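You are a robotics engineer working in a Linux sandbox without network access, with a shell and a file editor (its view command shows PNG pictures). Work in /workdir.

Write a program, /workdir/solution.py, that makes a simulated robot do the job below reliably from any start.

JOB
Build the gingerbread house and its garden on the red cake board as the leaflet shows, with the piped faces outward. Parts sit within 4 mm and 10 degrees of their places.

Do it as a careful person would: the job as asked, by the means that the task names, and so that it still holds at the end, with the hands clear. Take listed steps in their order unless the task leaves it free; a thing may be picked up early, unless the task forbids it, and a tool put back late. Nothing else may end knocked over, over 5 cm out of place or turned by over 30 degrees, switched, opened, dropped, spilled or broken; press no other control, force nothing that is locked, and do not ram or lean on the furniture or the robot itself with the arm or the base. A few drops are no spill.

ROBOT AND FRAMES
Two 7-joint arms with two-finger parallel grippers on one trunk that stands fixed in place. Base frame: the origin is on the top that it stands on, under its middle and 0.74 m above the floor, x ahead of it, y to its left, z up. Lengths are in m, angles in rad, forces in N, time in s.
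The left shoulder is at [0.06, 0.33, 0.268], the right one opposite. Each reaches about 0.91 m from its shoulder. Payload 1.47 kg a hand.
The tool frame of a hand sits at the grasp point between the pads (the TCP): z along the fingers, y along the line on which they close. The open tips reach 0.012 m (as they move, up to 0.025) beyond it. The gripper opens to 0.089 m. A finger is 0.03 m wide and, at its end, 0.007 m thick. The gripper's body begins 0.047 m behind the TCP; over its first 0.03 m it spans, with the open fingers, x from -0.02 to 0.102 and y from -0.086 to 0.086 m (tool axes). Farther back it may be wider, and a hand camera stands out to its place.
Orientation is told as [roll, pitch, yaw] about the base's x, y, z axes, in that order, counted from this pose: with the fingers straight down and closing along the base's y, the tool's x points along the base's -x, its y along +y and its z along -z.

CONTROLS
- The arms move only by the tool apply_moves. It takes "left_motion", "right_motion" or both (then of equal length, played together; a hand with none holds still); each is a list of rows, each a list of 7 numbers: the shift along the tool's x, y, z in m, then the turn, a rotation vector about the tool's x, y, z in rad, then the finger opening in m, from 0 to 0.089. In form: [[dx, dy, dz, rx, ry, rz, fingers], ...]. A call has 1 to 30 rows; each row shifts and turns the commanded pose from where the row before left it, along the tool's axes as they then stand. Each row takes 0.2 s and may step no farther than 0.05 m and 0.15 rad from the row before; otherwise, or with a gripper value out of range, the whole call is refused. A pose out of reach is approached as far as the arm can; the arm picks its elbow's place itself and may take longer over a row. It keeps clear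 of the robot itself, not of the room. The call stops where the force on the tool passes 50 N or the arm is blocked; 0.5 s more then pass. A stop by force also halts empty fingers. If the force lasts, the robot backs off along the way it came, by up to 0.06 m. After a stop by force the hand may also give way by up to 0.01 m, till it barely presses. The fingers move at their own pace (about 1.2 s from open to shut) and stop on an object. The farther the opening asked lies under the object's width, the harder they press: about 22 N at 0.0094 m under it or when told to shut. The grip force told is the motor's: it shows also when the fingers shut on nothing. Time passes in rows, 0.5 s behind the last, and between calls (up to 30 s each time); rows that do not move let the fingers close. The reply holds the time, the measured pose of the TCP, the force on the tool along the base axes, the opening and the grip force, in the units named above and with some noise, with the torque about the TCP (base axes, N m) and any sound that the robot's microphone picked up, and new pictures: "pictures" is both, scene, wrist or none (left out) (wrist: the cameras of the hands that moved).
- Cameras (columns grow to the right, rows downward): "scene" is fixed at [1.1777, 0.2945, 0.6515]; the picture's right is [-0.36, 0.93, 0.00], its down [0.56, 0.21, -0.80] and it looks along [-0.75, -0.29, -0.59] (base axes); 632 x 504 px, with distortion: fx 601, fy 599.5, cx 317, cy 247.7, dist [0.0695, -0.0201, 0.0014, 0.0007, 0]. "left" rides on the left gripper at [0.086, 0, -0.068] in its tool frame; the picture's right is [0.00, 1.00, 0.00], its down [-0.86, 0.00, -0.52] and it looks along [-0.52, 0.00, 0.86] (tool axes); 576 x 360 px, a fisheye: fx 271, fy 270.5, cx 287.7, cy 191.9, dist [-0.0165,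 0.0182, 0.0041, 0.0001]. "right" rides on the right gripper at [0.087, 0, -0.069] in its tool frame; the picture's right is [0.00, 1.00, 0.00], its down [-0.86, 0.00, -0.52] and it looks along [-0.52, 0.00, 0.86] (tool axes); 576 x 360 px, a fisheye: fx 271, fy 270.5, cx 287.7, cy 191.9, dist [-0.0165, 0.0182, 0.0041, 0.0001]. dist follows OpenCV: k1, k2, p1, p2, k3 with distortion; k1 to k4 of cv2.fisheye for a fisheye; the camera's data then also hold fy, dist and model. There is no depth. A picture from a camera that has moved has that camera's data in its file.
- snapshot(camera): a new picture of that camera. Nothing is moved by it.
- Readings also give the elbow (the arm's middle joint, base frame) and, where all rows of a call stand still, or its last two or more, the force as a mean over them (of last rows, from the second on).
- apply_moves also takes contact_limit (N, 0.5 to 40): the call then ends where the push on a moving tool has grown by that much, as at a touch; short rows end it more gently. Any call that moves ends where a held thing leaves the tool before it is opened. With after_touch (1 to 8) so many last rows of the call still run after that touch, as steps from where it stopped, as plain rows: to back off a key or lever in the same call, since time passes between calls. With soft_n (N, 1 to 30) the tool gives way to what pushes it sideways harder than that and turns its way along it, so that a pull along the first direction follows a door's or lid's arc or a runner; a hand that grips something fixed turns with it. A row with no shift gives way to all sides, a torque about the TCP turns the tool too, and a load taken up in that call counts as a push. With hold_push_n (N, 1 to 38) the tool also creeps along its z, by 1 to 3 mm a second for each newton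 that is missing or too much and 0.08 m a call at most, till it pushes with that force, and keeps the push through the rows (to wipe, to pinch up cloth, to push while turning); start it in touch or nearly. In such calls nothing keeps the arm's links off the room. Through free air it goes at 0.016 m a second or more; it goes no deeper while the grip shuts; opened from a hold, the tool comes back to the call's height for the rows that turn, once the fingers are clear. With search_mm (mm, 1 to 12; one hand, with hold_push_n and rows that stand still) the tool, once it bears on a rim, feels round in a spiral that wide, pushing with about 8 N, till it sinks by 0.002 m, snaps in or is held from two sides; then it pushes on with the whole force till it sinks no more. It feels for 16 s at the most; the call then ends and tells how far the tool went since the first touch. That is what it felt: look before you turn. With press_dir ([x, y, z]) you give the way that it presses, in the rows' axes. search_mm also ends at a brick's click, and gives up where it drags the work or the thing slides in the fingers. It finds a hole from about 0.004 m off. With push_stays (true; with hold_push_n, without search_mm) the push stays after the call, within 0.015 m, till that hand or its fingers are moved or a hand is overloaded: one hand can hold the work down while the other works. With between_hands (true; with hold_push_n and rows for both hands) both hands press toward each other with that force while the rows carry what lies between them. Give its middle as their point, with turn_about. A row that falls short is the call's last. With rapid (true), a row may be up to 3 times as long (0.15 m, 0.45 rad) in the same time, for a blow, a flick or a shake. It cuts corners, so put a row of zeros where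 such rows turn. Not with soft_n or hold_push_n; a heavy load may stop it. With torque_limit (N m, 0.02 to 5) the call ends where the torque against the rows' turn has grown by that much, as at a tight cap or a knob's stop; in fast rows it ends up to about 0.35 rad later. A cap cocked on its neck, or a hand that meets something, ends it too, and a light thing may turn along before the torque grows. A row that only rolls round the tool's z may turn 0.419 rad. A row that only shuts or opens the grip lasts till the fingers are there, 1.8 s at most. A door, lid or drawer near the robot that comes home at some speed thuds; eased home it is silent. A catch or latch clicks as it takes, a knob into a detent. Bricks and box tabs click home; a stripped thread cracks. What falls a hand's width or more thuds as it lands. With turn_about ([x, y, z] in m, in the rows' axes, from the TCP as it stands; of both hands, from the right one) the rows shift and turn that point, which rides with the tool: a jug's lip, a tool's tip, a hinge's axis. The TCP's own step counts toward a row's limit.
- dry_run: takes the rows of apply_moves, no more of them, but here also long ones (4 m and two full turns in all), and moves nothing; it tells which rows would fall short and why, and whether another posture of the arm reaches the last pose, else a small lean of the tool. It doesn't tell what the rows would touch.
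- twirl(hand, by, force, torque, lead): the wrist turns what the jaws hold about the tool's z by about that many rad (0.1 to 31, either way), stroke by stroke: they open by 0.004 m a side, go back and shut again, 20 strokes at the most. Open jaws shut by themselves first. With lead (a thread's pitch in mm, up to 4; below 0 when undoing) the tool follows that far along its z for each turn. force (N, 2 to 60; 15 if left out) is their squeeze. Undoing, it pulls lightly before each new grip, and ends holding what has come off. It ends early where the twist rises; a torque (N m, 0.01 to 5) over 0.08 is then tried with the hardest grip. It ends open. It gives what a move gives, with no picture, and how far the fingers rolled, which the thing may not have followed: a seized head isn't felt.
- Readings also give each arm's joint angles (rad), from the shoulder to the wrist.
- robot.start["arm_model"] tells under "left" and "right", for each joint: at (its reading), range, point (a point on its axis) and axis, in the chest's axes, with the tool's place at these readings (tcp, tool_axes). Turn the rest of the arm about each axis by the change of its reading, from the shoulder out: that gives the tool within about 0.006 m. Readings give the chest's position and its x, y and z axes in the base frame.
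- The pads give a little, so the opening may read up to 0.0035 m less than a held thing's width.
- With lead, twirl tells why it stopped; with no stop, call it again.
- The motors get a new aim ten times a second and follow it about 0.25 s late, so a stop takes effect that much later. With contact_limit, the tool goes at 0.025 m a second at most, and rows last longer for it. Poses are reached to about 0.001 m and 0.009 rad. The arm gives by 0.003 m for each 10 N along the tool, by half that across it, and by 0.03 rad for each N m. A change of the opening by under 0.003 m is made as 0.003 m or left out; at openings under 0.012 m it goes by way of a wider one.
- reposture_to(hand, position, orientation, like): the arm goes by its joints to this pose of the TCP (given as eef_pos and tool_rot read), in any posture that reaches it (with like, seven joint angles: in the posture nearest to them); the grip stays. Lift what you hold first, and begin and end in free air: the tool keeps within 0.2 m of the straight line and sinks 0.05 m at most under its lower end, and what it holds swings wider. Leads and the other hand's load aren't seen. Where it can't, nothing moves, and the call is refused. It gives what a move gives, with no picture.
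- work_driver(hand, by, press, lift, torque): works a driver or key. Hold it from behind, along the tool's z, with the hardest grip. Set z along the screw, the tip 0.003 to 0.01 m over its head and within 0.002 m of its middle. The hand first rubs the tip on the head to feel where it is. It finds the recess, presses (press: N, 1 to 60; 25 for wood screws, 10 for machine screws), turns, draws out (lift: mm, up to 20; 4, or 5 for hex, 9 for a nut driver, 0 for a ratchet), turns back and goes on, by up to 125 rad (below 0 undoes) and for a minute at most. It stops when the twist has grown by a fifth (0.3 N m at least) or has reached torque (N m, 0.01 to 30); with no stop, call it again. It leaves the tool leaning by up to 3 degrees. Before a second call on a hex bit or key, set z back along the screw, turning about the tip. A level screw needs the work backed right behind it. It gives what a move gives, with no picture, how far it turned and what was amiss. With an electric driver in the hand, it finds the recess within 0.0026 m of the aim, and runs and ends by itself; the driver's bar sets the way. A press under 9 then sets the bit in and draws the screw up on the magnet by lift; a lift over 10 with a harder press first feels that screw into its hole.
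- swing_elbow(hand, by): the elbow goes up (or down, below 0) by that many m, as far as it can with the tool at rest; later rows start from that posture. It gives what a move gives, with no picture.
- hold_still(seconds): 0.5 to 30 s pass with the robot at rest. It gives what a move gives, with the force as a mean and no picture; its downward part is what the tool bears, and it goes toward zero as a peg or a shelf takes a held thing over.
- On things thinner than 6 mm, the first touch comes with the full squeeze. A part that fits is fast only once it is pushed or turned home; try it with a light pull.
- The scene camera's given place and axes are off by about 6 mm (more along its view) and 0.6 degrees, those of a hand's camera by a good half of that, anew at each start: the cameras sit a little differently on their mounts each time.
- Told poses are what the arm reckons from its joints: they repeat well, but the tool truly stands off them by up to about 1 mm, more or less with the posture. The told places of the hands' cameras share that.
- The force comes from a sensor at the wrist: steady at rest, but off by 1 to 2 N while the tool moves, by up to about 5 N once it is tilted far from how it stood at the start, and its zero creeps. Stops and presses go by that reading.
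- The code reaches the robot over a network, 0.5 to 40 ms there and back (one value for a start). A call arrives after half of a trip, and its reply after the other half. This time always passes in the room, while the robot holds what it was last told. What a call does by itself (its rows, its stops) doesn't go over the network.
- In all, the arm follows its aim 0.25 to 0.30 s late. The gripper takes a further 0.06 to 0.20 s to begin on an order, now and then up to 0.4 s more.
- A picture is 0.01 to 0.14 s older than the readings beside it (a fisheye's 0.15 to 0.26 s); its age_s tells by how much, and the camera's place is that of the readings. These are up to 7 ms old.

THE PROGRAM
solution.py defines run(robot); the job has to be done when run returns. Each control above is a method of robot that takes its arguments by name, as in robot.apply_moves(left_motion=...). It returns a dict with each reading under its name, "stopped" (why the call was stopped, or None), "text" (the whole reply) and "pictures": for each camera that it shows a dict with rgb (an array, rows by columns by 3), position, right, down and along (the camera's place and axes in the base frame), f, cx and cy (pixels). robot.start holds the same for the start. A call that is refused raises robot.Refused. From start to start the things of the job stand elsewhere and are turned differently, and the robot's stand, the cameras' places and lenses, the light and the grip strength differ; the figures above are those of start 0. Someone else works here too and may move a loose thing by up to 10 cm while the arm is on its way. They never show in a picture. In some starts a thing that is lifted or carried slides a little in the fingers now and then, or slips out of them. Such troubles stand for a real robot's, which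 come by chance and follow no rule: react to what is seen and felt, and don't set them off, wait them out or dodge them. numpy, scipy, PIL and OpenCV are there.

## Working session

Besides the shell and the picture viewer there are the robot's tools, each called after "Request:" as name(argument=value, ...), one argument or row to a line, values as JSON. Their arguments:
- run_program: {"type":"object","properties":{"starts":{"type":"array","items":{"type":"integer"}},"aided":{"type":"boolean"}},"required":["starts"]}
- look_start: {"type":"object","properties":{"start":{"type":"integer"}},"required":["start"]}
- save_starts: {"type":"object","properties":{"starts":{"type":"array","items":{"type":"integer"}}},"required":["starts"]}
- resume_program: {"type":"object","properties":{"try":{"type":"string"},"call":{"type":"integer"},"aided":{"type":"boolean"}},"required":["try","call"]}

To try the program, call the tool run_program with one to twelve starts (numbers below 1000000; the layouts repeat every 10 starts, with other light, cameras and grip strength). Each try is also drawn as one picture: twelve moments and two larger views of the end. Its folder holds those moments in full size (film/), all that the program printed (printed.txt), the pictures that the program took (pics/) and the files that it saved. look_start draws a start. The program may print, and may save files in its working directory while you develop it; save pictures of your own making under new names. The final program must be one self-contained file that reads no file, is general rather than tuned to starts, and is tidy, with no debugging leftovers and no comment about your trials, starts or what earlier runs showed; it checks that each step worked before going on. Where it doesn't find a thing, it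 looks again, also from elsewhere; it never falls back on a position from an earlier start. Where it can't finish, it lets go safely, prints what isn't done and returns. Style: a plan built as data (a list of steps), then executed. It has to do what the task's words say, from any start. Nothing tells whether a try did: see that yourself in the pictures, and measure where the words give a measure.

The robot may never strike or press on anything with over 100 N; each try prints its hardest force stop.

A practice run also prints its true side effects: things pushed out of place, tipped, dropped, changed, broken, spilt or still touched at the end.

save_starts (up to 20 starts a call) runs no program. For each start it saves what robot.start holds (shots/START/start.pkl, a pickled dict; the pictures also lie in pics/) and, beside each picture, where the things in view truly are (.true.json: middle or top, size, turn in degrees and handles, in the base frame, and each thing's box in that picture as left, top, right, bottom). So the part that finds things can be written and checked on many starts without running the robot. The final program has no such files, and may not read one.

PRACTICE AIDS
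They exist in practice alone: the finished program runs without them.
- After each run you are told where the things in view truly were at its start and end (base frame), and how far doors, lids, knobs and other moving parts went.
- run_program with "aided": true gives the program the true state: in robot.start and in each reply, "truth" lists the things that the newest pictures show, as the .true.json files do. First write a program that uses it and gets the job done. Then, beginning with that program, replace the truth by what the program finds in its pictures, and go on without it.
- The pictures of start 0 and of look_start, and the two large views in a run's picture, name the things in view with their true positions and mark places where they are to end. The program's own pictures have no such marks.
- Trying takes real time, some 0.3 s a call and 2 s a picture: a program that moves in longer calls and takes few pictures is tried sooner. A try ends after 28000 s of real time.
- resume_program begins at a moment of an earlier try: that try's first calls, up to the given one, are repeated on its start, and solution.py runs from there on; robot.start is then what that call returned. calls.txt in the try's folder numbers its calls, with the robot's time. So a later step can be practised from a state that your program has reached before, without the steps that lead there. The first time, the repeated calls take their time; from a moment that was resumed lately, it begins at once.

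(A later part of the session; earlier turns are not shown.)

```bash
cd /workdir; cat src/d_arms.py src/e_plan.py
```

```text
# ---------------------------------------------------------------- the hands

UPPER_ARM, FOREARM, WRIST_OFFSET = 0.298, 0.351, 0.076
WIDEST = 89  # the fingers' opening in mm


def fingertip(opening):
    """How far the tips reach beyond the tool point, in mm."""
    return np.sqrt(55 ** 2 - (opening / 2 - 9) ** 2) - 30


@lru_cache(maxsize=None)
def hand_shape(opening):
    half, tip = opening / 2, fingertip(opening)
    finger = [box((-15.5, 15.5), (half, half + 7), (tip - 40, tip)),
              np.vstack([box((-9, 9), (half + 6, half + 7), (tip - 1,)),
                         box((-9, 9), (half + 6, half + 13), (tip - 48, tip - 8))]),
              np.vstack([box((-14, 14), (half + 3, half + 17), (tip - 42,)),
                         box((-14, 14), (half + 3, min(half + 50, 86)), (tip - 80, tip - 62))])]
    body = [np.vstack([box((-22, 22), (-54, 54), (-46,)), box((-38, 38), (-54, 54), (-150,))]),
            np.vstack([box((72, 105), (-14, 14), (-62, -95)), box((30, 35), (-14, 14), (-110, -130))]),
            lathed([(48, -150), (48, -290)])]
    return Shape("black", finger + [piece * (1, -1, 1) for piece in finger] + body, spacing=6)


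def downward(heading, lean=0.0):
    """The tool pointing down with its camera toward the heading, the fingers leaning that way."""
    return turn("z", heading) @ turn("x", 180) @ turn("y", lean)


def at_least(height, tool):
    """The pose, lifted to that height if it is lower."""
    return pose(position=(0, 0, max(0, height - tool[2, 3]))) @ tool


def between(start, end, share):
    return pose((start @ twist(np.r_[0, 0, 0, rotvec(inv(start) @ end) * share]))[:3, :3],
                start[:3, 3] + share * (end[:3, 3] - start[:3, 3]))


def apart(a, b):
    """The distance (mm) and the angle (degrees) between two poses."""
    return np.array([norm(a[:3, 3] - b[:3, 3]) / MM, norm(rotvec(inv(a) @ b)) / DEG])


def in_steps(poses, mm, degrees):
    """The poses after the first, with as many between them as keep each step that short."""
    steps = []
    for start, end in zip(poses, poses[1:]):
        count = max(1, int(np.ceil((apart(start, end) / (mm, degrees)).max())))
        steps += [between(start, end, (k + 1) / count) for k in range(count)]
    return steps


def still_ahead(steps, tool, skip=1):
    """The steps that follow the one nearest to the tool; at least the last."""
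    return steps[np.argmin([apart(tool, step).sum() for step in steps]) + skip:] or steps[-1:]


class Hitch(Exception):
    """A step did not go as planned."""


class Link:
    """The robot, with its newest readings."""

    def __init__(self, robot):
        self.robot, self.readings = robot, dict(robot.start)

    def call(self, control, **arguments):
        try:
            reply = getattr(self.robot, control)(**arguments)
        except self.robot.Refused as refusal:
            raise Hitch(f"{control} was refused: {refusal}") from refusal
        self.readings.update(reply)
        return reply


class Aim:
    """The commanded pose, from which rows count. It is never told, so it is filtered out of the readings."""
    SCATTER = np.diag([(0.3 * MM) ** 2] * 3 + [(0.3 * DEG) ** 2] * 3)

    def __init__(self, reading):
        self.pose, self.doubt = reading, 2 * self.SCATTER

    def advance(self, end):
        lever = np.eye(6)
        lever[:3, 3:] = np.cross(np.eye(3), end[:3, 3] - self.pose[:3, 3]).T
        self.pose, self.doubt = end, lever @ self.doubt @ lever.T + self.SCATTER / 100

    def correct(self, reading):
        gain = self.doubt @ inv(self.doubt + self.SCATTER)
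        miss = np.r_[reading[:3, 3] - self.pose[:3, 3], rotvec(reading @ inv(self.pose))]
        self.pose = about(self.pose[:3, 3], twist(gain @ miss)) @ self.pose
        self.doubt = self.doubt - gain @ self.doubt


class Arm:
    def __init__(self, link, side):
        self.link, self.side, self.camera = link, side, Camera()
        model = link.readings["arm_model"][side]
        self.shoulder = np.add(link.readings["chest position"], model["point"][0])
        self.sense = np.sign(model["axis"][0][2])
        self.aim = Aim(self.told)
        self.error = np.eye(4)  # takes the told pose to the one that the camera sees
        self.opening = min(self.width, WIDEST)
        self.load, self.hold = None, np.eye(4)  # the part in the fingers and its pose in the tool's frame
        self.origin = None  # where the tool stood when it took the part

    def reading(self, name):
        return np.array(self.link.readings[f"{self.side}_{name}"])

    @property
    def told(self):
        return pose(Rotation.from_euler("xyz", self.reading("tool_rot")).as_matrix(),
                    self.reading("eef_pos")) @ downward(180)

    @property
    def tool(self):
        return self.error @ self.told

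    @property
    def width(self):
        return float(self.reading("width")) / MM

    @property
    def gripping(self):
        return self.width > 3.5 and self.reading("grip_force") > 0.45

    @property
    def hand(self):
        return Body(hand_shape(round(self.width)), self.tool)

    def bearing(self, tool):
        x, y, _ = tool[:3, 3] - self.shoulder
        return np.arctan2(y, x)

    def wrist(self, tool):
        """The tool's tilt from straight down (a rotation vector) and its roll from the middle of its range."""
        axis = np.cross((0, 0, -1), tool[:3, 2])
        tilt = unit(axis) * np.arctan2(norm(axis), -tool[2, 2])
        level = twist(np.r_[0, 0, 0, -tilt]) @ tool
        return np.r_[tilt, (np.arctan2(level[1, 0], level[0, 0]) - self.bearing(tool) + np.pi) % (2 * np.pi) - np.pi]

    def sweep(self, *stops):
        """Poses round the shoulder through the stops, turning the wrist the way its range allows."""
        wrists = [self.wrist(stop) for stop in stops]
        roll = -self.sense * self.reading("joint angles")[6]
        wrists[0][3] += 2 * np.pi * round((roll - wrists[0][3]) / (2 * np.pi))
        poses = [stops[0]]
        for start, end, first, last in zip(stops, stops[1:], wrists, wrists[1:]):
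            swing = (self.bearing(end) - self.bearing(start)) / DEG
            unswung = about(self.shoulder, turn("z", -swing)) @ end
            for share in np.linspace(0, 1, 2 + int(max(norm(last - first) / 0.8, abs(swing) / 30)))[1:]:
                place = about(self.shoulder, turn("z", share * swing)) @ between(start, unswung, share)
                wrist = first + share * (last - first)
                heading = (self.bearing(place) + wrist[3]) / DEG
                poses.append(twist(np.r_[place[:3, 3], wrist[:3]]) @ downward(heading))
        return poses

    def skeleton(self, tool):
        """Shoulder, elbow, wrist, flange and tool point, with the elbow straight above the line to the wrist."""
        flange = tool @ shift(z=-247)
        wrist = moved(flange, WRIST_OFFSET * unit(moved(inv(flange), self.shoulder) * (1, 1, 0)))
        reach = wrist - self.shoulder
        along = (UPPER_ARM ** 2 - FOREARM ** 2 + reach @ reach) / (2 * norm(reach))
        upward = np.sqrt(max(0, UPPER_ARM ** 2 - along ** 2)) * unit(np.cross(reach, np.cross((0, 0, 1), reach)))
        return np.array([self.shoulder, self.shoulder + along * unit(reach) + upward, wrist, flange[:3, 3], tool[:3, 3]])

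    def outline(self, tool):
        """Points along the forearm and the hand."""
        joints = self.skeleton(tool)
        return np.vstack([along_segment(a, b, 0.03) for a, b in zip(joints[1:], joints[2:])])

    def stoop(self, tool):
        """How far the upper arm leans toward the hand, in radians."""
        _, elbow, wrist, _, _ = self.skeleton(tool) - self.shoulder
        return np.arctan2(elbow[:2] @ unit(wrist[:2]), elbow[2])

    def strain(self, tool):
        """How awkward a pose is: 0 when easy, 1 near the end of the reach or of the wrist's range,
        where the elbow begins to stand out behind the robot, or the camera to meet the other shoulder."""
        reach = norm(self.skeleton(tool)[2] - self.shoulder)
        outward = tool[:2, 2] @ unit((tool[:3, 3] - self.shoulder)[:2])
        leeway = norm((moved(tool, (0.1, 0, -0.07)) - self.shoulder * (1, -1, 1))[:2])
        excess = [(reach - 0.55) / 0.07, (-0.1 - self.stoop(tool)) / 0.2, (0.22 - leeway) / 0.1,
                  (abs(self.wrist(tool)[3]) - 2.2) / 0.7, (outward - 0.5) / 0.4]
        return (np.maximum(excess, 0) ** 2).sum()

    def rows(self, poses):
        return [[*map(float, np.r_[step[:3, 3], rotvec(step)]), self.opening * MM]
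                for step in (inv(a) @ b for a, b in zip([self.aim.pose] + poses, poses))]

    def reaches(self, poses):
        reply = self.link.call("dry_run", **{f"{self.side}_motion": self.rows(poses)})
        return "fall short" not in reply["text"]

    def follow(self, poses, mm=25, degrees=8, **options):
        """Moves through the poses in rows of at most that size. Tells whether it got to the end."""
        steps = in_steps([self.aim.pose] + [inv(self.error) @ p for p in poses], mm, degrees)
        for _ in range(len(steps) // 30 + 3):
            batch = steps[:30]
            stop = self.link.call("apply_moves", **{f"{self.side}_motion": self.rows(batch)}, **options)["stopped"]
            if self.load:
                self.load.pose = self.tool @ self.hold
            if not stop and (apart(self.told, batch[-1]) < 6).all():
                self.aim.advance(batch[-1])
                self.aim.correct(self.told)
                steps = steps[30:]
            else:
                self.aim = Aim(self.told)
                grip_twitched = "left the tool" in (stop or "") and (self.gripping or not self.load)
                if not grip_twitched:
                    break
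                steps = in_steps([self.told] + still_ahead(steps, self.told), mm, degrees)
            if not steps:
                return True
        return False

    def feel(self, poses, mm=5, force=3.0):
        """Moves slowly and stops at a touch."""
        return self.follow(poses, mm, 4, contact_limit=force)

    def set_fingers(self, *openings):
        for opening in (*openings, openings[-1]):
            self.opening = float(np.clip(opening, 0, WIDEST))
            self.link.call("apply_moves", **{f"{self.side}_motion": self.rows([self.aim.pose])})

    def grasp(self, width, squeeze):
        """Closes on something that wide; anew if the grip is slack, for the fingers never stop quite alike."""
        self.set_fingers(width - squeeze)
        for _ in range(4):
            if self.reading("grip_force") < 1.5:
                self.set_fingers(width + 12, width - squeeze)

    def pinch(self, width, squeeze):
        """Closes on something brittle. Fingers that meet a thin thing well short of their goal squeeze with full
        force, so they close a little farther each time, and the hand moves over where only one of them bears."""
        self.set_fingers(width + 6)
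        unloaded = self.reading("contact_force")
        for opening in (width + 1.2, width + 0.2, *np.linspace(width - 0.3, width - squeeze, 12)):
            self.set_fingers(opening)
            push = (self.reading("contact_force") - unloaded) @ self.told[:3, 1]
            if opening < width and abs(push) < 0.8 and self.reading("grip_force") > 1.5:
                return
            self.set_fingers(width + 6)
            if abs(push) > 0.4:
                self.follow([self.error @ self.aim.pose @ shift(y=np.clip(push / 2, -1, 1))])

    def raise_elbow(self):
        """Keeps the elbow above the line to the hand, where it is clear of the room."""
        sag = self.skeleton(self.told)[1, 2] - self.reading("elbow")[2]
        if sag > 0.012 and abs(self.reading("joint angles")[2]) > 0.3:
            self.link.call("swing_elbow", hand=self.side, by=float(sag))
            self.aim = Aim(self.told)

    def unwind(self):
        """Takes the twist out of the upper arm. The hand needs free air around it."""
        like = self.reading("joint angles")
        if abs(like[2]) > 0.3:
            like[:3] = self.sense * self.bearing(self.told), self.stoop(self.told) - 0.18, 0
            like[[4, 6]] = 0, -self.sense * self.wrist(self.told)[3]
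            self.link.call("reposture_to", hand=self.side, position=self.reading("eef_pos").tolist(),
                           orientation=self.reading("tool_rot").tolist(), like=like.tolist())
            self.aim = Aim(self.told)


# ---------------------------------------------------------------- the plan

@dataclass(eq=False)
class Grip:
    tool: np.ndarray  # in the part's frame
    width: float
    cost: float


def grip(tips, heading, width, lean=0.0, cost=0.0):
    """A grip from above with the fingertips at that point of the part."""
    return Grip(shift(*tips) @ downward(heading, lean) @ shift(z=-fingertip(width)), width, cost + abs(lean) / 100)


def by_faces(height, cost=0.0):
    return [grip((0, 0, height + abs(lean) / 6), heading, 2 * HALF_THICK, lean, cost)
            for heading in (0, 180) for lean in (0, -15, 15)]


def by_edges(height, width):
    return [grip((0, 0, height), heading, width, lean) for heading in (-90, 90) for lean in (0, -15, 15)]


@dataclass(eq=False)
class Kind:
    """A kind of part: how to hold it, which turns leave it looking the same and how it may rest."""
    name: str
    grips: list
    squeeze: float  # mm by which the fingers are told to close under the part's width
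    symmetries: tuple = (np.eye(4),)
    tilts: tuple = (0, 90, -90)
    brittle: bool = False


EITHER_WAY = (np.eye(4), turn("z", 180))
ANY_WAY = tuple(turn("z", a) for a in range(0, 360, 45))
DROP_GRIPS = [grip((ahead, 0, 7.5 + lean / 5), 0, 19.5, lean, cost)
              for ahead, lean, cost in ((0, 0, 0), (7, 15, 0), (8, 30, 0), (0, 15, 0.4), (0, 30, 0.6))]
KINDS = {
    GABLE: Kind("gable", by_faces(66), 4.5),
    SIDE: Kind("side panel", by_faces(28), 4.5),
    DOOR: Kind("door", [grip((0, -12.5, 13), -90, 30, -8), grip((0, -12.5, 13), 90, 30, 8)], 5),
    ROOF: Kind("roof panel", by_faces(52), 4.5, (np.eye(4), shift(z=66) @ turn("y", 180))),
    WAFER: Kind("wafer roll", [grip((0, 0, 5.5), 0, 18)], 3, EITHER_WAY, (0,)),
    FORKED_TREE: Kind("forked tree", by_faces(38), 1, EITHER_WAY, brittle=True),
    POINTED_TREE: Kind("pointed tree", by_faces(67.5), 1, EITHER_WAY, brittle=True),
    FENCE: Kind("fence", by_edges(11, 60) + by_faces(12, 0.5), 4, EITHER_WAY),
    YELLOW_DROP: Kind("yellow drop", DROP_GRIPS, 3, ANY_WAY, (0, 90)),
    PURPLE_DROP: Kind("purple drop", DROP_GRIPS, 3, ANY_WAY, (0, 90)),
}


@dataclass(eq=False)
class Step:
    """Sets a part of this shape at a place on the board. The entry leads there, in the place's frame:
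    the part is measured in the fingers at its first pose and let go at its last."""
    name: str
    shape: Shape
    place: np.ndarray
    entry: tuple = (shift(z=20), shift(z=0.2))


def on_board(x, y, heading=0, z=0):
    return shift(x, y, BOARD_TOP + z) @ turn("z", heading)


def on_hooks(side):
    return on_board(side * 57.3, MIDDLE, side * 90, 54.9) @ turn("x", ROOF_PITCH - 90) @ shift(y=-HALF_THICK)


ASKEW = (shift(z=70) @ turn("z", 30), shift(z=17) @ turn("z", 30), shift(z=15), shift(z=0.2))
FROM_FRONT = (shift(0, -10, 22), shift(0, -0.2, 18), shift(0, -0.2, 0.2))
ONTO_SLOPE = (shift(0, -12, 8), shift(0, -0.8, 3), shift(0, -0.8, 0.5))
# The finger under the second roof panel has to pass over the first one's upper edge.
OVER_RIDGE = tuple(offset @ turn("x", 12) for offset in ONTO_SLOPE[:2] + (shift(0, -0.8, 1.8),))
CROSSWISE = (shift(z=72), shift(z=0.2))
SIDES = (("left", -1), ("right", 1))

PLAN = [
    Step("front gable", GABLE, on_board(0, 0)),
    Step("back gable", GABLE, on_board(0, 2 * MIDDLE, 180)),
    *[Step(f"{name} side panel", SIDE, on_board(side * 46.5, MIDDLE, side * 90), ASKEW) for name, side in SIDES],
    Step("door", DOOR, on_board(0, -8), FROM_FRONT),
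    Step("right roof panel", ROOF, on_hooks(1), ONTO_SLOPE),
    Step("left roof panel", ROOF, on_hooks(-1), OVER_RIDGE),
    Step("wafer roll on the ridge", WAFER, on_board(0, MIDDLE, 90, 95), (shift(z=15), shift(z=0.6))),
    *[Step(f"{name} forked tree", FORKED_TREE, on_board(side * 100, MIDDLE)) for name, side in SIDES],
    *[Step(f"{name} pointed tree", POINTED_TREE, on_board(side * 100, MIDDLE, 90), CROSSWISE) for name, side in SIDES],
    *[Step(f"{name} fence", FENCE, on_board(side * 90, -85)) for name, side in SIDES],
    Step("back left drop", YELLOW_DROP, on_board(-27, -48.2)),
    Step("back right drop", PURPLE_DROP, on_board(27, -48.2)),
    Step("front left drop", PURPLE_DROP, on_board(-27, -88.2)),
    Step("front right drop", YELLOW_DROP, on_board(27, -88.2)),
]
TRIES = 5  # for each step

# Where each hand waits and watches the board, and from where it measures the board first (board frame).
LOOKOUTS = {"right": shift(-190, -195, 150) @ downward(-128, -22), "left": shift(250, 50, 170) @ downward(5, -22)}
ASIDE = {"right": shift(-20, -880, 200) @ downward(-120), "left": shift(560, 370, 280) @ downward(50)}  # base frame
SEARCH_SPOTS = [(0, -60, 0), (0, 110, 0), (-230, -60, 0), (230, -60, 0), (-230, 90, 0), (230, 90, 0)]
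SURVEYS = {"right": [(-60, -70, -110), (60, 20, -20), (-30, 80, 90), (-150, 0, 150)],
           "left": [(130, 20, 10), (60, -80, -70), (-80, -50, -150), (-60, 70, -220)]}
```

```bash
cd /workdir; cat src/f_builder.py src/z_debug.py
```

```text
# ---------------------------------------------------------------- building

@dataclass(eq=False)
class Move:
    """One way to bring a part to its goal."""
    arm: Arm
    grip: Grip
    pick: np.ndarray  # the tool in the part's frame
    goal: np.ndarray  # the part's pose in the place's frame


def clear_of(shape, tool, width):
    """The move back along the tool that takes the fingers well clear of a part; the tool is in the part's frame."""
    return shift(z=moved(inv(tool), shape.corners)[:, 2].min() / MM - fingertip(width) - 14)


class Builder:
    def __init__(self, robot):
        self.link = Link(robot)
        self.arms = [Arm(self.link, side) for side in ("left", "right")]
        self.scene_camera = Camera()
        self.board, self.guides = Body(BOARD, np.eye(4)), Body(GUIDES, np.eye(4))
        self.tray, self.racks = Body(TRAY, np.eye(4)), Body(RACKS, np.eye(4))
        self.room = [Body(TABLE, np.eye(4)), Body(LEAFLET, np.eye(4))]
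        self.parts = [Body(shape, shift(x, y, TRAY_TOP)) for shape, x, y, _ in PACKING]
        self.scene = [self.board, self.guides, self.tray, self.racks, *self.room, *self.parts]
        self.placed = {}  # step: part
        self.astray = set()  # parts that have to be looked for

    def other(self, arm):
        return self.arms[arm is self.arms[0]]

    # ------------------------------------------------------------ looking

    def photograph(self):
        rows = {f"{arm.side}_motion": arm.rows([arm.aim.pose]) for arm in self.arms}
        pictures = self.link.call("apply_moves", **rows, pictures="both")["pictures"]
        hands = [arm.hand for arm in self.arms]
        views = [View(pictures[arm.side], arm.camera, hands) for arm in self.arms]
        for arm in self.arms:
            arm.error = np.eye(4)
            if arm.load:
                arm.load.pose = arm.tool @ arm.hold
        return views + [View(pictures["scene"], self.scene_camera, hands)]

    def look(self):
        """Takes pictures and follows the board in them, with all that stands on it."""
        views, riders = self.photograph(), [self.board, self.guides, *self.placed.values()]
        heading = rotvec(self.board.pose)[2] / DEG
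        for reaches in ((6, 3), (12, 6, 3, 3)):
            loose = Unknown(self.board.pose, (5, 5, 0), (0, 0, 2), riders)
            found = fit(views, [self.board, self.guides], self.scene, [loose], reaches)
            if agreement(found, self.guides)[0] > 0.6:
                return views
            motion = board_guess(views, heading + np.arange(-45, 46, 3)) @ inv(self.board.pose)
            for body in riders:
                body.pose = motion @ body.pose
        raise Hitch("the board is not to be seen")

    def measure(self, views, loose, reaches=(6, 4, 3)):
        """Fits the hands against the board, and with them the loose unknowns' parts. Returns the marks."""
        told = [view.told for view in views]
        unknowns = [Unknown(pose(position=arm.tool[:3, 3]), 0.4, 0.05, [arm.load] if arm.load else [], [view])
                    for arm, view in zip(self.arms, views)]
        unknowns.append(Unknown(self.board.pose, 0.3, 0, views=views[2:]))
        parts = [part for unknown in loose for part in unknown.bodies]
        found = fit(views, [self.board, self.guides, *parts], self.scene, unknowns + loose, reaches)
        for arm, view, before in zip(self.arms, views, told):
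            arm.error = view.told @ inv(before) @ arm.error
            if arm.load:
                arm.hold = inv(arm.tool) @ arm.load.pose
        return found

    def look_at(self, part):
        """Measures a part where it rests. Tells how well the pictures bear it out."""
        loose = Unknown(pose(position=part.centre), (3, 3, 0.3), (0.5, 0.5, 2), [part])
        return agreement(self.measure(self.look(), [loose]), part)[0]

    def look_in_hand(self, arm, in_doubt=False):
        """Measures how the part sits in the fingers. It may have slid down, or any way once it has met something."""
        views, part = self.look(), arm.load
        pads = arm.tool @ shift(z=15) @ turn("y", np.arctan2(-arm.tool[2, 0], -arm.tool[2, 2]) / DEG)
        best, _ = agreement(self.measure(views, [Unknown(pads, 0.15, 0.15, [part])]), part)
        for mm, degrees in [(0.3, 0.8)] + [(3, 5)] * in_doubt:
            loose = Unknown(pads, (mm, 0.1, 4), (0.1, degrees, 0.1), [part])
            share, count = agreement(fit(views, [part], self.scene, [loose], (16, 10, 6, 4, 3)), part)
            if share > 0.45 and (share - best) * count > 5 and (in_doubt or loose.total[2] > MM):
                best, arm.hold = share, inv(arm.tool) @ part.pose
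            part.pose = arm.tool @ arm.hold

    def find(self, part):
        """Looks for a part that is not where it was: from afar, from above the tray if need be, then close by."""
        tilts, last_seen = KINDS[part.shape].tilts, part.pose
        for spot in [None, part.centre, *moved(self.tray.pose, np.array(SEARCH_SPOTS) * MM)]:
            if spot is not None:
                self.hover(spot, 190)
            if locate(self.look(), part, tilts, self.scene) > 0.45:
                self.hover(part.centre, 125)
                if locate(self.look(), part, tilts, self.scene) > 0.55:
                    return True
            part.pose = last_seen
        return False

    def find_kit(self):
        """Finds the board with the scene camera. Tells whether the picture bears it out."""
        view = self.photograph()[2]
        motion = board_guess([view], range(0, 360, 3)) @ inv(self.board.pose)
        for body in self.scene:
            body.pose = motion @ body.pose
        return agreement(self.calibrate([view], (12, 6, 3)), self.guides)[0] > 0.6

    def survey(self):
        """Finds the kit, and how each camera sits on its mount."""
        if not self.find_kit():
            for arm in self.arms:
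                arm.follow(arm.sweep(*(at_least(0.35, tool) for tool in (arm.tool, ASIDE[arm.side]))))
            self.scene_camera = Camera()
            if not self.find_kit():
                raise Hitch("the board is not to be seen")
        views = []
        for arm in self.arms:
            self.travel(arm, self.board.pose @ shift(z=130) @ LOOKOUTS[arm.side])
            arm.unwind()
        for arm in self.arms:
            for x, y, heading in SURVEYS[arm.side]:
                self.travel(arm, self.board.pose @ shift(x, y, 135) @ downward(heading))
                reply = self.link.call("apply_moves", **{f"{arm.side}_motion": arm.rows([arm.aim.pose])}, pictures="wrist")
                views.append(View(reply["pictures"][arm.side], arm.camera, [a.hand for a in self.arms]))
            self.park(arm)
        self.calibrate(views + self.photograph(), (20, 12, 6, 3, 3))

    def calibrate(self, views, reaches):
        cameras = dict.fromkeys(view.camera for view in views)
        unknowns = [Unknown(self.board.pose, (20, 20, 0), (0, 0, 5), self.scene)]
        unknowns += [Unknown(None, 5, 0.6, camera=camera) for camera in cameras]
        unknowns += [Unknown(self.board.pose, 0.4, 0.02, views=[view for view in views if view.camera is camera])
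                     for camera in cameras]
        unknowns += [Unknown(view.pose, 0.1, 0.02, views=[view]) for view in views]
        return fit(views, [self.board, self.guides, *self.parts], self.scene, unknowns, reaches)

    # ------------------------------------------------------------ moving

    def route(self, arm, end):
        """Poses across to above the end, at the lowest height that is clear of everything."""
        others = [body for body in self.scene if body is not arm.load] + [self.other(arm).hand]
        openings = np.linspace(arm.width, arm.opening, 1 + int(abs(arm.width - arm.opening) + 18) // 20)

        def carried(tool):
            load = [Body(arm.load.shape, shift(z=-slid) @ tool @ arm.hold) for slid in (0, 10) if arm.load]
            return load + [Body(hand_shape(round(opening)), tool) for opening in openings]

        for level in np.arange(min(arm.tool[2, 3], end[2, 3]), 0.4, 0.012):
            across = arm.sweep(at_least(level, arm.tool), at_least(level, end))
            if all(gap(body, others, 0.01) >= 0.01
                   for tool in [across[0]] + in_steps(across, 16, 10) for body in carried(tool)):
                return across
        raise Hitch("no free way for the hand")

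    def cross(self, arm, end):
        """Goes over everything to above the end. Tells how many mm are left to go down."""
        across = self.route(arm, end)
        if not arm.follow(across, 20 if arm.load else 35):
            raise Hitch("the hand was held up on its way")
        arm.raise_elbow()
        return apart(across[-1], end)[0]

    def travel(self, arm, end):
        if self.cross(arm, end) > 0.5 and not arm.feel([end]):
            raise Hitch("the hand met something on its way down")

    def approach(self, arm, target):
        """Travels to the pose that target() gives, with a look at the board before going down."""
        for _ in range(3):
            end = target()
            if self.cross(arm, end) > 15:
                self.look()
            if apart(end, target())[0] < 4:
                break
        if not arm.feel([target()]):
            raise Hitch("the hand met something on its way down")

    def berths(self, arm, *busy):
        """Where an arm may wait: first its lookout, unless the other one needs that room to get to these poses."""
        other = self.other(arm)
        taken = np.vstack([other.outline(tool) for tool in (other.tool, *busy)])
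        return sorted([self.tray.pose @ LOOKOUTS[arm.side], ASIDE[arm.side]],
                      key=lambda tool: cdist(arm.outline(tool), taken).min() < 0.18)

    def park(self, arm, berth=None):
        berth = self.berths(arm)[0] if berth is None else berth
        if apart(arm.tool, berth)[0] > 10:
            arm.opening = WIDEST
            self.travel(arm, berth)
            arm.unwind()

    def make_room(self, arm, *tools):
        self.park(self.other(arm), self.berths(self.other(arm), *tools)[0])

    def hover(self, point, height):
        """Brings the camera of the handier arm to look at a point from that height, as far as it gets there."""
        options = [(arm, shift(*point[:2] / MM, height) @ downward(arm.bearing(pose(position=point)) / DEG, lean))
                   for arm in self.arms for lean in (0, 20, 40)]
        arm, tool = min(options, key=lambda option: option[0].strain(option[1]))
        while gap(Body(hand_shape(WIDEST), tool), self.scene, 0.03) < 0.03:
            tool = shift(z=10) @ tool
        arm.opening = WIDEST
        with suppress(Hitch):
            self.make_room(arm, tool)
            self.travel(arm, tool)

    # ------------------------------------------------------------ one step

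    def effort(self, arm, tool, opening, part):
        """What it costs to have the hand there; infinite where it does not fit."""
        strain, others = arm.strain(tool), [body for body in self.scene if body is not part]
        if strain > 2:
            return np.inf
        room = min(gap(Body(hand_shape(round(opening)), tool @ shift(z=-back)), others, 0.004) for back in (0, 15))
        return strain + (0.004 - room) * 100 if room > 0.0003 else np.inf

    def choose(self, part, step):
        kind, place, options = KINDS[part.shape], self.board.pose @ step.place, []
        for arm, grip in product(self.arms, kind.grips):
            picks = [(self.effort(arm, part.pose @ s @ grip.tool, grip.width + 14, part), s) for s in kind.symmetries]
            if min(cost for cost, _ in picks) == np.inf:
                continue
            puts = [(self.effort(arm, place @ step.entry[-1] @ s @ grip.tool, grip.width + 6, part), s)
                    for s in kind.symmetries]
            for (pick_cost, first), (put_cost, last) in product(picks, puts):
                turning = apart(part.pose @ first, place @ last)[1] / 1000
                distance = norm(part.centre - (self.tray.pose @ LOOKOUTS[arm.side])[:3, 3])
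                options.append((pick_cost + put_cost + grip.cost + turning + distance / 10,
                                Move(arm, grip, first @ grip.tool, last @ inv(first))))
        moves = [move for cost, move in sorted(options, key=lambda option: option[0])[:8] if cost < np.inf]
        for choice, move in product((0, 1), moves):
            pick, put = part.pose @ move.pick, place @ step.entry[-1] @ move.goal @ move.pick
            arm, (lifted, above) = move.arm, (at_least(put[2, 3] + 0.08, tool) for tool in (pick, put))
            self.park(self.other(arm), self.berths(self.other(arm), lifted, pick, put)[choice])
            if arm.reaches(arm.sweep(arm.told, lifted, pick, lifted, above, put)):
                return move
        raise Hitch("no hand can bring the part to its place")

    def pick(self, part, move):
        arm, above = move.arm, move.pick @ clear_of(part.shape, move.pick, move.grip.width)
        arm.opening = move.grip.width + 14
        self.approach(arm, lambda: part.pose @ above)
        if self.look_at(part) < 0.5:
            raise Hitch("the part is not where it was")
        if not arm.feel([part.pose @ above, part.pose @ move.pick]):
            raise Hitch("the fingers met something")
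        kind = KINDS[part.shape]
        (arm.pinch if kind.brittle else arm.grasp)(move.grip.width, kind.squeeze)
        if not arm.gripping or abs(arm.width - move.grip.width) > 4:
            raise Hitch("the fingers did not close on the part")
        hold = inv(arm.tool) @ part.pose
        hold[1, 3] = inv(move.pick)[1, 3]
        arm.load, arm.hold, arm.origin = part, hold, arm.tool
        if not arm.follow([shift(z=14) @ arm.tool], 5):
            raise Hitch("the part did not come along")

    def lower(self, arm, path):
        """Feels along the path; where the part meets a sloping edge, it follows the sideways push.
        Tells whether the part got in between its guides, and whether it met any on the way."""
        steps, unloaded = in_steps(path, 1, 2), arm.reading("contact_force")
        ahead = path
        for touches in range(5):
            arm.feel(ahead, 3, 4)
            if not arm.gripping:
                raise Hitch("the part left the fingers")
            if apart(arm.tool, steps[-1])[0] < 1.8:
                break
            steps = still_ahead(steps, arm.tool, 2)
            arm.follow([steps[0]] * 3)
            push = arm.reading("contact_force") - unloaded
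            if push[2] > 8 or push[2] > 3 and norm(push[:2]) < 0.25 * push[2]:
                break
            nudge = shift(*unit(push[:2]) * min(0.7, 0.4 * norm(push[:2])))
            steps = [nudge @ step for step in steps]
            ahead = steps[:-1:2] + steps[-1:]
        return apart(arm.tool, steps[-1])[0] < 4, touches > 0

    def put(self, step, move):
        arm, part = move.arm, move.arm.load

        def path():
            return [self.board.pose @ step.place @ offset @ move.goal @ inv(arm.hold) for offset in step.entry]

        for attempt in range(4):
            if apart(arm.tool, path()[0])[0] > 15:
                self.approach(arm, lambda: path()[0])
                self.make_room(arm, path()[-1])
            self.look_in_hand(arm, in_doubt=attempt > 0)
            entry = path()
            if apart(arm.tool, entry[0])[0] > 15:
                continue
            seated, touched = self.lower(arm, entry)
            if touched or KINDS[part.shape].brittle:  # a lightly held part may ride up in the fingers unfelt
                self.look_in_hand(arm, in_doubt=True)
            else:
                self.look()
            if seated and apart(entry[-1], path()[-1])[0] < 3:
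                self.release(arm)
                part.pose = self.board.pose @ step.place @ move.goal
                return
            arm.follow([at_least(entry[0][2, 3], arm.tool)], 5)
        raise Hitch("the part does not go in")

    def release(self, arm):
        part, width = arm.load, arm.width
        arm.set_fingers(width + 6.5)
        arm.load = None
        arm.follow([arm.tool @ clear_of(part.shape, inv(arm.hold), width)], 6)

    def put_back(self, arm):
        arm.raise_elbow()
        self.travel(arm, shift(z=30) @ arm.origin)
        self.lower(arm, [arm.tool, arm.origin])
        self.release(arm)

    def set_down(self, arm):
        arm.feel([pose(position=(0, 0, -arm.load.points[:, 2].min())) @ arm.tool])
        self.release(arm)

    def withdraw(self, arm):
        """Gets empty fingers out from among the things."""
        arm.load = None
        arm.set_fingers(max(arm.width, arm.opening) + 8)
        arm.follow([arm.tool @ shift(z=-40)], 6)

    def in_place(self, part, step):
        middle = pose(position=part.shape.centre)
        home = self.board.pose @ step.place @ middle
        return any((apart(part.pose @ symmetry @ middle, home) < (3.8, 10)).all()
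                   for symmetry in KINDS[part.shape].symmetries)

    def inspect(self):
        """Measures all that is built. A part that is not at its place no longer counts as placed."""
        views = self.look()
        homes = {part: part.pose for part in self.placed.values()}
        found = self.measure(views, [Unknown(pose(position=part.centre), 0.15, 0.2, [part]) for part in homes], (3, 3))
        at_home = {part: agreement(found, part)[0] for part in homes}
        found = self.measure(views, [Unknown(pose(position=part.centre), 1.5, 3, [part]) for part in homes], (4, 3, 3))
        for step, part in list(self.placed.items()):
            share, count = agreement(found, part)
            _V.append((step, share, count, _off(self, step)))
            gone = (0.6 - share) * count > 20
            if gone or (share - at_home[part]) * count > 15 and not self.in_place(part, step):
                del self.placed[step]
                self.astray.add(part)
            else:
                part.pose = homes[part]

    def carry_out(self, step):
        for part in list(self.astray):
            if self.find(part) or part.shape is not step.shape:
                self.astray.remove(part)
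            else:
                raise Hitch("the part is nowhere to be seen")
        free = [part for part in self.parts if part.shape is step.shape and part not in self.placed.values()]
        part = min(free, key=lambda body: round(norm(body.centre - (self.board.pose @ step.place)[:3, 3]), 2))
        if self.in_place(part, step):
            self.placed[step] = part
            return
        move = self.choose(part, step)
        self.astray.add(part)
        self.pick(part, move)
        self.put(step, move)
        self.astray.remove(part)
        self.placed[step] = part
        self.park(move.arm)
        self.park(self.other(move.arm))
        self.inspect()

    def clear_hands(self):
        """Leaves both hands empty and away from the work, whatever they were at."""
        for arm in sorted(self.arms, key=lambda arm: arm.tool[2, 3]):
            for way_out in (self.put_back, self.set_down):
                with suppress(Hitch):
                    if arm.load and arm.gripping:
                        way_out(arm)
            with suppress(Hitch):
                self.withdraw(arm)
                self.park(arm)

    def build(self, plan):
        """Takes the steps in their order. Before each, and at the end, it mends what has come undone."""
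        tries = dict.fromkeys(plan, TRIES)
        for step in plan + plan[-1:]:
            for due in plan[:plan.index(step) + 1]:
                while due not in self.placed and tries[due]:
                    tries[due] -= 1
                    try:
                        self.carry_out(due)
                    except Hitch as hitch:
                        print(f"{due.name}: {hitch}")
                        self.clear_hands()
            if step not in self.placed:
                return


def run(robot):
    builder = Builder(robot)
    try:
        builder.survey()
        builder.build(PLAN)
    except Hitch as hitch:
        print(hitch)
    undone = [step.name for step in PLAN if step not in builder.placed]
    print("Not done: " + ", ".join(undone) if undone else "The house and its garden are built.")


# ======== DEBUG
import pickle, time, traceback
np.set_printoptions(precision=2, suppress=True, linewidth=200)
_LOG = []; _S = {'n': 0, 't': 0.0, 'b': None, 'f': None, 'k': 0}
def _p(*a):
    print(f"[{_S['n']:3d} {_S['t']:6.1f}]", *a, file=_S['f'], flush=True)
def _six(M): return np.r_[M[:3, 3] / MM, rotvec(M) / DEG].round(1)
def _name(b): return KINDS[b.shape].name if b.shape in KINDS else b.shape.colour
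_call = Link.call
def _call2(self, control, **a):
    try: r = _call(self, control, **a)
    except Hitch as e:
        _LOG.append((control, a, str(e))); _p('REFUSED', e); raise
    _LOG.append((control, a, r)); _S['n'] += 1; _S['t'] = r.get('time_s', _S['t'])
    if control == 'dry_run':
        if 'every row' not in r['text']: _p('   dry', r['text'][:300])
    elif not a.get('pictures'):
        for h in ('left', 'right'):
            if h + '_motion' in a or a.get('hand') == h:
                B = inv(_S['b'].board.pose)
                _p('     ', control[:5], h[0], len(a.get(h + '_motion', [])), 'c%g' % a['contact_limit'] if 'contact_limit' in a else '', (moved(B, r[h + '_eef_pos']) / MM).round(1), 'q', np.round(r[h + '_joint angles'], 1),
                   'F', (B[:3, :3] @ r[h + '_contact_force']).round(1), 'w', round(r[h + '_width'] / MM, 1), r[h + '_grip_force'], ('TOUCH ' + r['stopped'][11:17] if 'as much as was asked' in r['stopped'] else r['stopped']) if r['stopped'] else '', {k: v for k, v in r.items() if k not in self.robot.start and not any(x in k for x in ('truth', 'joints allow', 'mean force', 'stopped in'))} or '')
    return r
Link.call = _call2
_fit = fit
def fit(views, bodies, scene, unknowns, reaches, *a, **k):
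    t = time.process_time(); found = _S['found'] = _fit(views, bodies, scene, unknowns, reaches, *a, **k)
    if len(unknowns) == 1:
        if bodies[0].shape is not BOARD and unknowns[0].spread[1] < 2e-4: _p('   wide', np.r_[unknowns[0].total[:3] / MM, unknowns[0].total[3:] / DEG].round(1), '%.2f/%d' % agreement(found, bodies[0]))
        elif bodies[0].shape is BOARD and (agreement(found, bodies[1])[0] < .7 or norm(unknowns[0].total[:3]) > 1e-3): _p('   BOARD', unknowns[0].total / MM, agreement(found, bodies[1]))
    elif any(b.shape is BOARD for b in bodies):
        _p('   fit', round(time.process_time() - t, 1), 's', ' '.join(str(np.r_[u.total[:3] / MM, u.total[3:] / DEG].round(1)[:3 if u.views else 6]) for u in unknowns[:4]),
           '|', ' '.join(_name(b)[:5] + ':' + ','.join('%.2f/%d' % agreement([m for m in found if m.view is v], b) for v in views) for b in bodies[1:3]))
    return found
def _wrap(name, after):
    f = getattr(Builder, name)
    def g(self, *a, **k):
        _S['b'] = self
        if name == 'carry_out': _p('STEP', a[0].name)
        try: r = f(self, *a, **k)
        except Hitch as e:
            if not hasattr(e, 'told'): e.told = 1; _p('HITCH in', name, e); print('@', _S['n'], name)
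            raise
        if after: after(self, r, *a)
        return r
    setattr(Builder, name, g)
def _done(self, r, step, *a):
    if step in self.placed:
        part = self.placed[step]
        _p('PLACED', step.name)
_wrap('carry_out', _done)
_wrap('survey', lambda s, r: _p('SURVEY', _six(s.board.pose), [_six(c.mount) for c in (s.arms[0].camera, s.arms[1].camera, s.scene_camera)]))
_wrap('choose', lambda s, m, *a: m and _p('  move', m.arm.side, _six(m.pick), _six(m.goal)))
for _n in ('pick', 'put', 'park', 'put_back', 'set_down'): _wrap(_n, None)
def _off(self, step):
    part = self.placed[step]
    return min((_six(inv(self.board.pose @ step.place @ pose(position=part.shape.centre)) @ part.pose @ s @ pose(position=part.shape.centre)) for s in KINDS[part.shape].symmetries), key=norm)
_V = []
def _ins(s, f):
    _p('  INSPECT', ' '.join('%s:%.2f/%d/%.1f/%.0f' % (KINDS[k.shape].name[:3], a, n, norm(o[:3]), norm(o[3:])) for k, a, n, o in _V))
    for k, a, n, o in _V:
        if k not in s.placed: _p('AMISS', k.name, a, n, o); print('AMISS', _S['n'], k.name)
    _V.clear()
_wrap('inspect', _ins)
_wrap('find', lambda s, r, p: _p('  FOUND', _name(p), _six(inv(s.board.pose) @ p.pose)))
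_locate = locate
def locate(views, part, *a):
    t = time.process_time(); r = _locate(views, part, *a); _p('   locate', round(time.process_time() - t, 1), 's', r, _six(inv(_S['b'].board.pose) @ part.pose)); return r
_photo = Builder.photograph
def _photo2(self, *a, **k):
    views = _photo(self, *a, **k)
    _LOG[-1][1]['state'] = dict(board=self.board.pose, tray=self.tray.pose, poses=[p.pose for p in self.parts], loads=[self.parts.index(x.load) if x.load else None for x in self.arms],
                                mounts=[v.camera.mount for v in views], placed={s.name: self.parts.index(p) for s, p in self.placed.items()},
                                by=[f.name for f in traceback.extract_stack()[-6:-1]])
    return views
Builder.photograph = _photo2
_run = run
def run(robot):
    _S['f'] = open('log.txt', 'w'); t = time.time()
    try: _run(robot)
    except Exception:
        _p(traceback.format_exc()); print(traceback.format_exc()[-60:])
    finally:
        if type(robot).__name__ != 'Fake': pickle.dump((robot.start, _LOG), open('log.pkl', 'wb'))
        print('real', round(time.time() - t), 'cpu', round(time.process_time()))
```

```bash
cd /workdir; cat lg; ls; ls tries 2>/dev/null | tail -12; ./lg 022_start44 "STEP right forked" "PLACED right forked" | cut -c1-200 | head -70
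```

```text
#!/bin/bash
# lg run from to
sed -n "/$2/,/${3:-HITCH}/p" /workdir/runs/$1/log.txt | sed 's/ q \[[^]]*\]//; s/  */ /g; s/apply //' | cut -c1-${W:-230}
build.sh
dev
lg
lr
pics
runs
shots
solution.py
src
start0
v
[247 461.1] STEP right forked tree
[248 461.1] move left [ 0. 0. 62.7 180. 0. 0. ] [0. 0. 0. 0. 0. 0.]
[249 464.8] l 4 [304.3 -24.6 125.6] F [ 0.3 -0.1 0.3] w 20.9 0.0 
[250 465.9] l 3 c3 [305.3 -25.2 115.8] F [ 0.1 -0.1 0.8] w 20.9 0.2 
[251 466.7] fit 0.3 s [-0.1 0.5 -0.4] [-0.3 -0.4 0. ] [ 0.2 -0.2 -0.2] [ 0.1 0.8 0. 0.2 0.4 -2.1] | white:0.93/54,0.94/478,0.96/631 forke:0.82/92,0.00/0,0.90/29
[252 469.8] l 10 c3 [305.6 -25.7 73.1] F [ 0.3 -0. 0.8] w 20.9 0.0 
[253 470.7] l 1 [305.6 -25.7 73.1] F [0.5 0.1 0.7] w 12.8 0.0 
[254 471.5] l 1 [305.6 -25.7 73.1] F [ 0.5 -0.2 0.9] w 12.8 0.0 
[255 472.4] l 1 [305.6 -25.7 73.1] F [ 0.3 -0. 0.9] w 7.5 0.1 
[256 473.2] l 1 [305.6 -25.7 73.1] F [ 0.4 -0.1 0.8] w 7.5 0.6 
[257 474.3] l 1 [305.6 -25.7 73. ] F [ 0.4 -0.2 0.9] w 12.8 0.1 
[258 475.1] l 1 [305.6 -25.7 73.1] F [ 0.5 -0.1 0.8] w 12.8 0.2 
[259 476.0] l 1 [305.6 -25.7 73.1] F [0.2 0.1 0.8] w 7.5 0.8 
[260 476.8] l 1 [305.6 -25.7 73.1] F [ 0.3 -0.1 0.8] w 7.5 0.1 
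[261 477.7] l 1 [305.6 -25.7 73. ] F [ 0.4 -0.2 0.7] w 12.5 0.1 
[262 478.5] l 1 [305.6 -25.7 73.1] F [ 0.3 -0.1 0.7] w 12.5 0.0 
[263 479.4] l 1 [305.6 -25.7 73.1] F [0.4 0.1 1. ] w 7.5 0.7 
[264 480.2] l 1 [305.6 -25.7 73.1] F [0.4 0.1 0.8] w 7.5 0.1 
[265 481.1] l 1 [305.6 -25.7 73. ] F [ 0.2 -0.1 0.7] w 13.3 0.2 
[266 481.9] l 1 [305.6 -25.7 73.1] F [ 0.5 -0.1 0.8] w 13.3 0.0 
[267 482.8] l 1 [305.6 -25.7 73.1] F [0.2 0.2 0.8] w 7.5 0.9 
[268 483.6] l 1 [305.6 -25.7 73.1] F [0.6 0.1 0.8] w 7.5 1.3 
[269 484.5] l 1 [305.6 -25.7 73. ] F [ 0.6 -0.1 0.7] w 13.3 0.0 
[270 485.3] l 1 [305.6 -25.7 73.1] F [ 0.3 -0.3 0.7] w 13.3 0.0 
[271 486.2] l 1 [305.6 -25.5 73.1] F [0.4 0.1 0.7] w 7.2 1.4 
[272 487.0] l 1 [305.7 -25.6 73.1] F [0.4 0.2 0.7] w 7.2 0.5 
[273 488.1] l 1 [305.6 -25.7 73. ] F [ 0.4 -0.3 0.5] w 13.3 0.0 
[274 488.9] l 1 [305.6 -25.7 73. ] F [ 0.3 -0.1 0.7] w 13.3 0.1 
[275 489.6] l 1 [305.6 -25.7 73. ] F [0.4 0.1 0.8] w 13.3 0.0 
[276 491.0] l 1 [305.6 -25.4 73. ] F [0. 0.4 0.6] w 7.2 16.1 
[277 491.7] l 1 [305.6 -25.4 73. ] F [0.2 0.5 0.9] w 7.2 15.8 
[278 492.9] l 3 [306.1 -25.6 88.5] F [ 0.1 -0.3 0.3] w 7.2 15.7 
[279 496.2] l 13 [ 99.5 42.8 123.6] F [ 0.3 -0.1 0.4] w 7.2 15.5 
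[281 498.7] l 5 c3 [100.1 42.3 99.7] F [-0.1 -0.1 0.3] w 7.2 15.5 
[282 499.5] fit 0.4 s [0.3 0.3 0.1] [-0.5 -0.5 -0. ] [ 0. -0.1 0. ] [-0. -0.1 0. 0. -0. -0.1] | white:0.73/366,0.94/476,0.96/584 forke:0.70/44,0.40/20,0.84/49
[282 499.5] wide [ 1.2 -0.1 3. 0. -3.4 -0. ] 0.80/118
[283 502.3] l 7 c4 [98. 42.2 92.4] F [ 0.2 -0.5 0.7] w 6.7 16.2 TOUCH row 7 
[284 503.4] l 3 [98.4 43.2 90.1] F [ 0.4 -0.5 0.8] w 6.7 15.6 
[285 504.9] l 3 c4 [97.8 42.6 88.6] F [-0.1 0.1 0.6] w 6.7 15.8 TOUCH row 3 
[286 505.6] fit 0.5 s [0.4 0.5 0.5] [-0.5 -0.4 -0. ] [ 0. -0.1 -0. ] [ 0. 0.2 -0. -0.1 0. 0.1] | white:0.68/306,0.94/470,0.96/583 forke:0.90/48,0.86/14,0.84/43
[286 505.6] wide [ 0.1 0.1 0.1 -0. 1.2 0. ] 0.86/132
[287 507.5] l 1 [97.9 42.5 88.7] F [ 0.6 -0.3 0.9] w 13.6 0.1 
[288 508.2] l 1 [97.8 42.6 88.7] F [ 0.3 -0.4 0.7] w 13.6 0.0 
[289 510.2] l 7 [ 96.1 41.9 129.5] F [ 0.1 -0.3 0.6] w 13.6 0.1 
[290 512.1] l 6 [248.9 50.4 170. ] F [ 0.1 -0.4 0.8] w 88.4 0.0 
[291 512.8] fit 0.8 s [ 0.3 -0. -0.1] [-0.3 -0.3 0. ] [ 0. -0.3 -0.1] [-0. 0. -0. 0. -0. 0.1] | white:0.80/487,0.93/471,0.95/611 gable:0.95/21,0.91/58,0.74/27
[291 512.8] fit 1.3 s [-0.1 0.2 -0.1] [-0.1 -0.3 -0. ] [ 0.1 0. -0. ] [-0.2 0.4 -0.4 -0.6 -0.2 0.3] | white:0.81/484,0.94/473,0.96/610 gable:0.90/21,0.92/59,0.71/28
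[291 512.8] INSPECT gab:0.86/108/0.6/1 gab:0.72/79/1.7/4 sid:0.80/5/0.8/2 sid:0.81/78/1.2/1 doo:0.77/87/1.1/1 roo:0.96/683/0.8/0 roo:0.74/85/0.8/1 waf:0.80/81/0.9/1 for:0.85/140/0.9/1 for:0.85/195/1.0
[291 512.8] PLACED right forked tree
```

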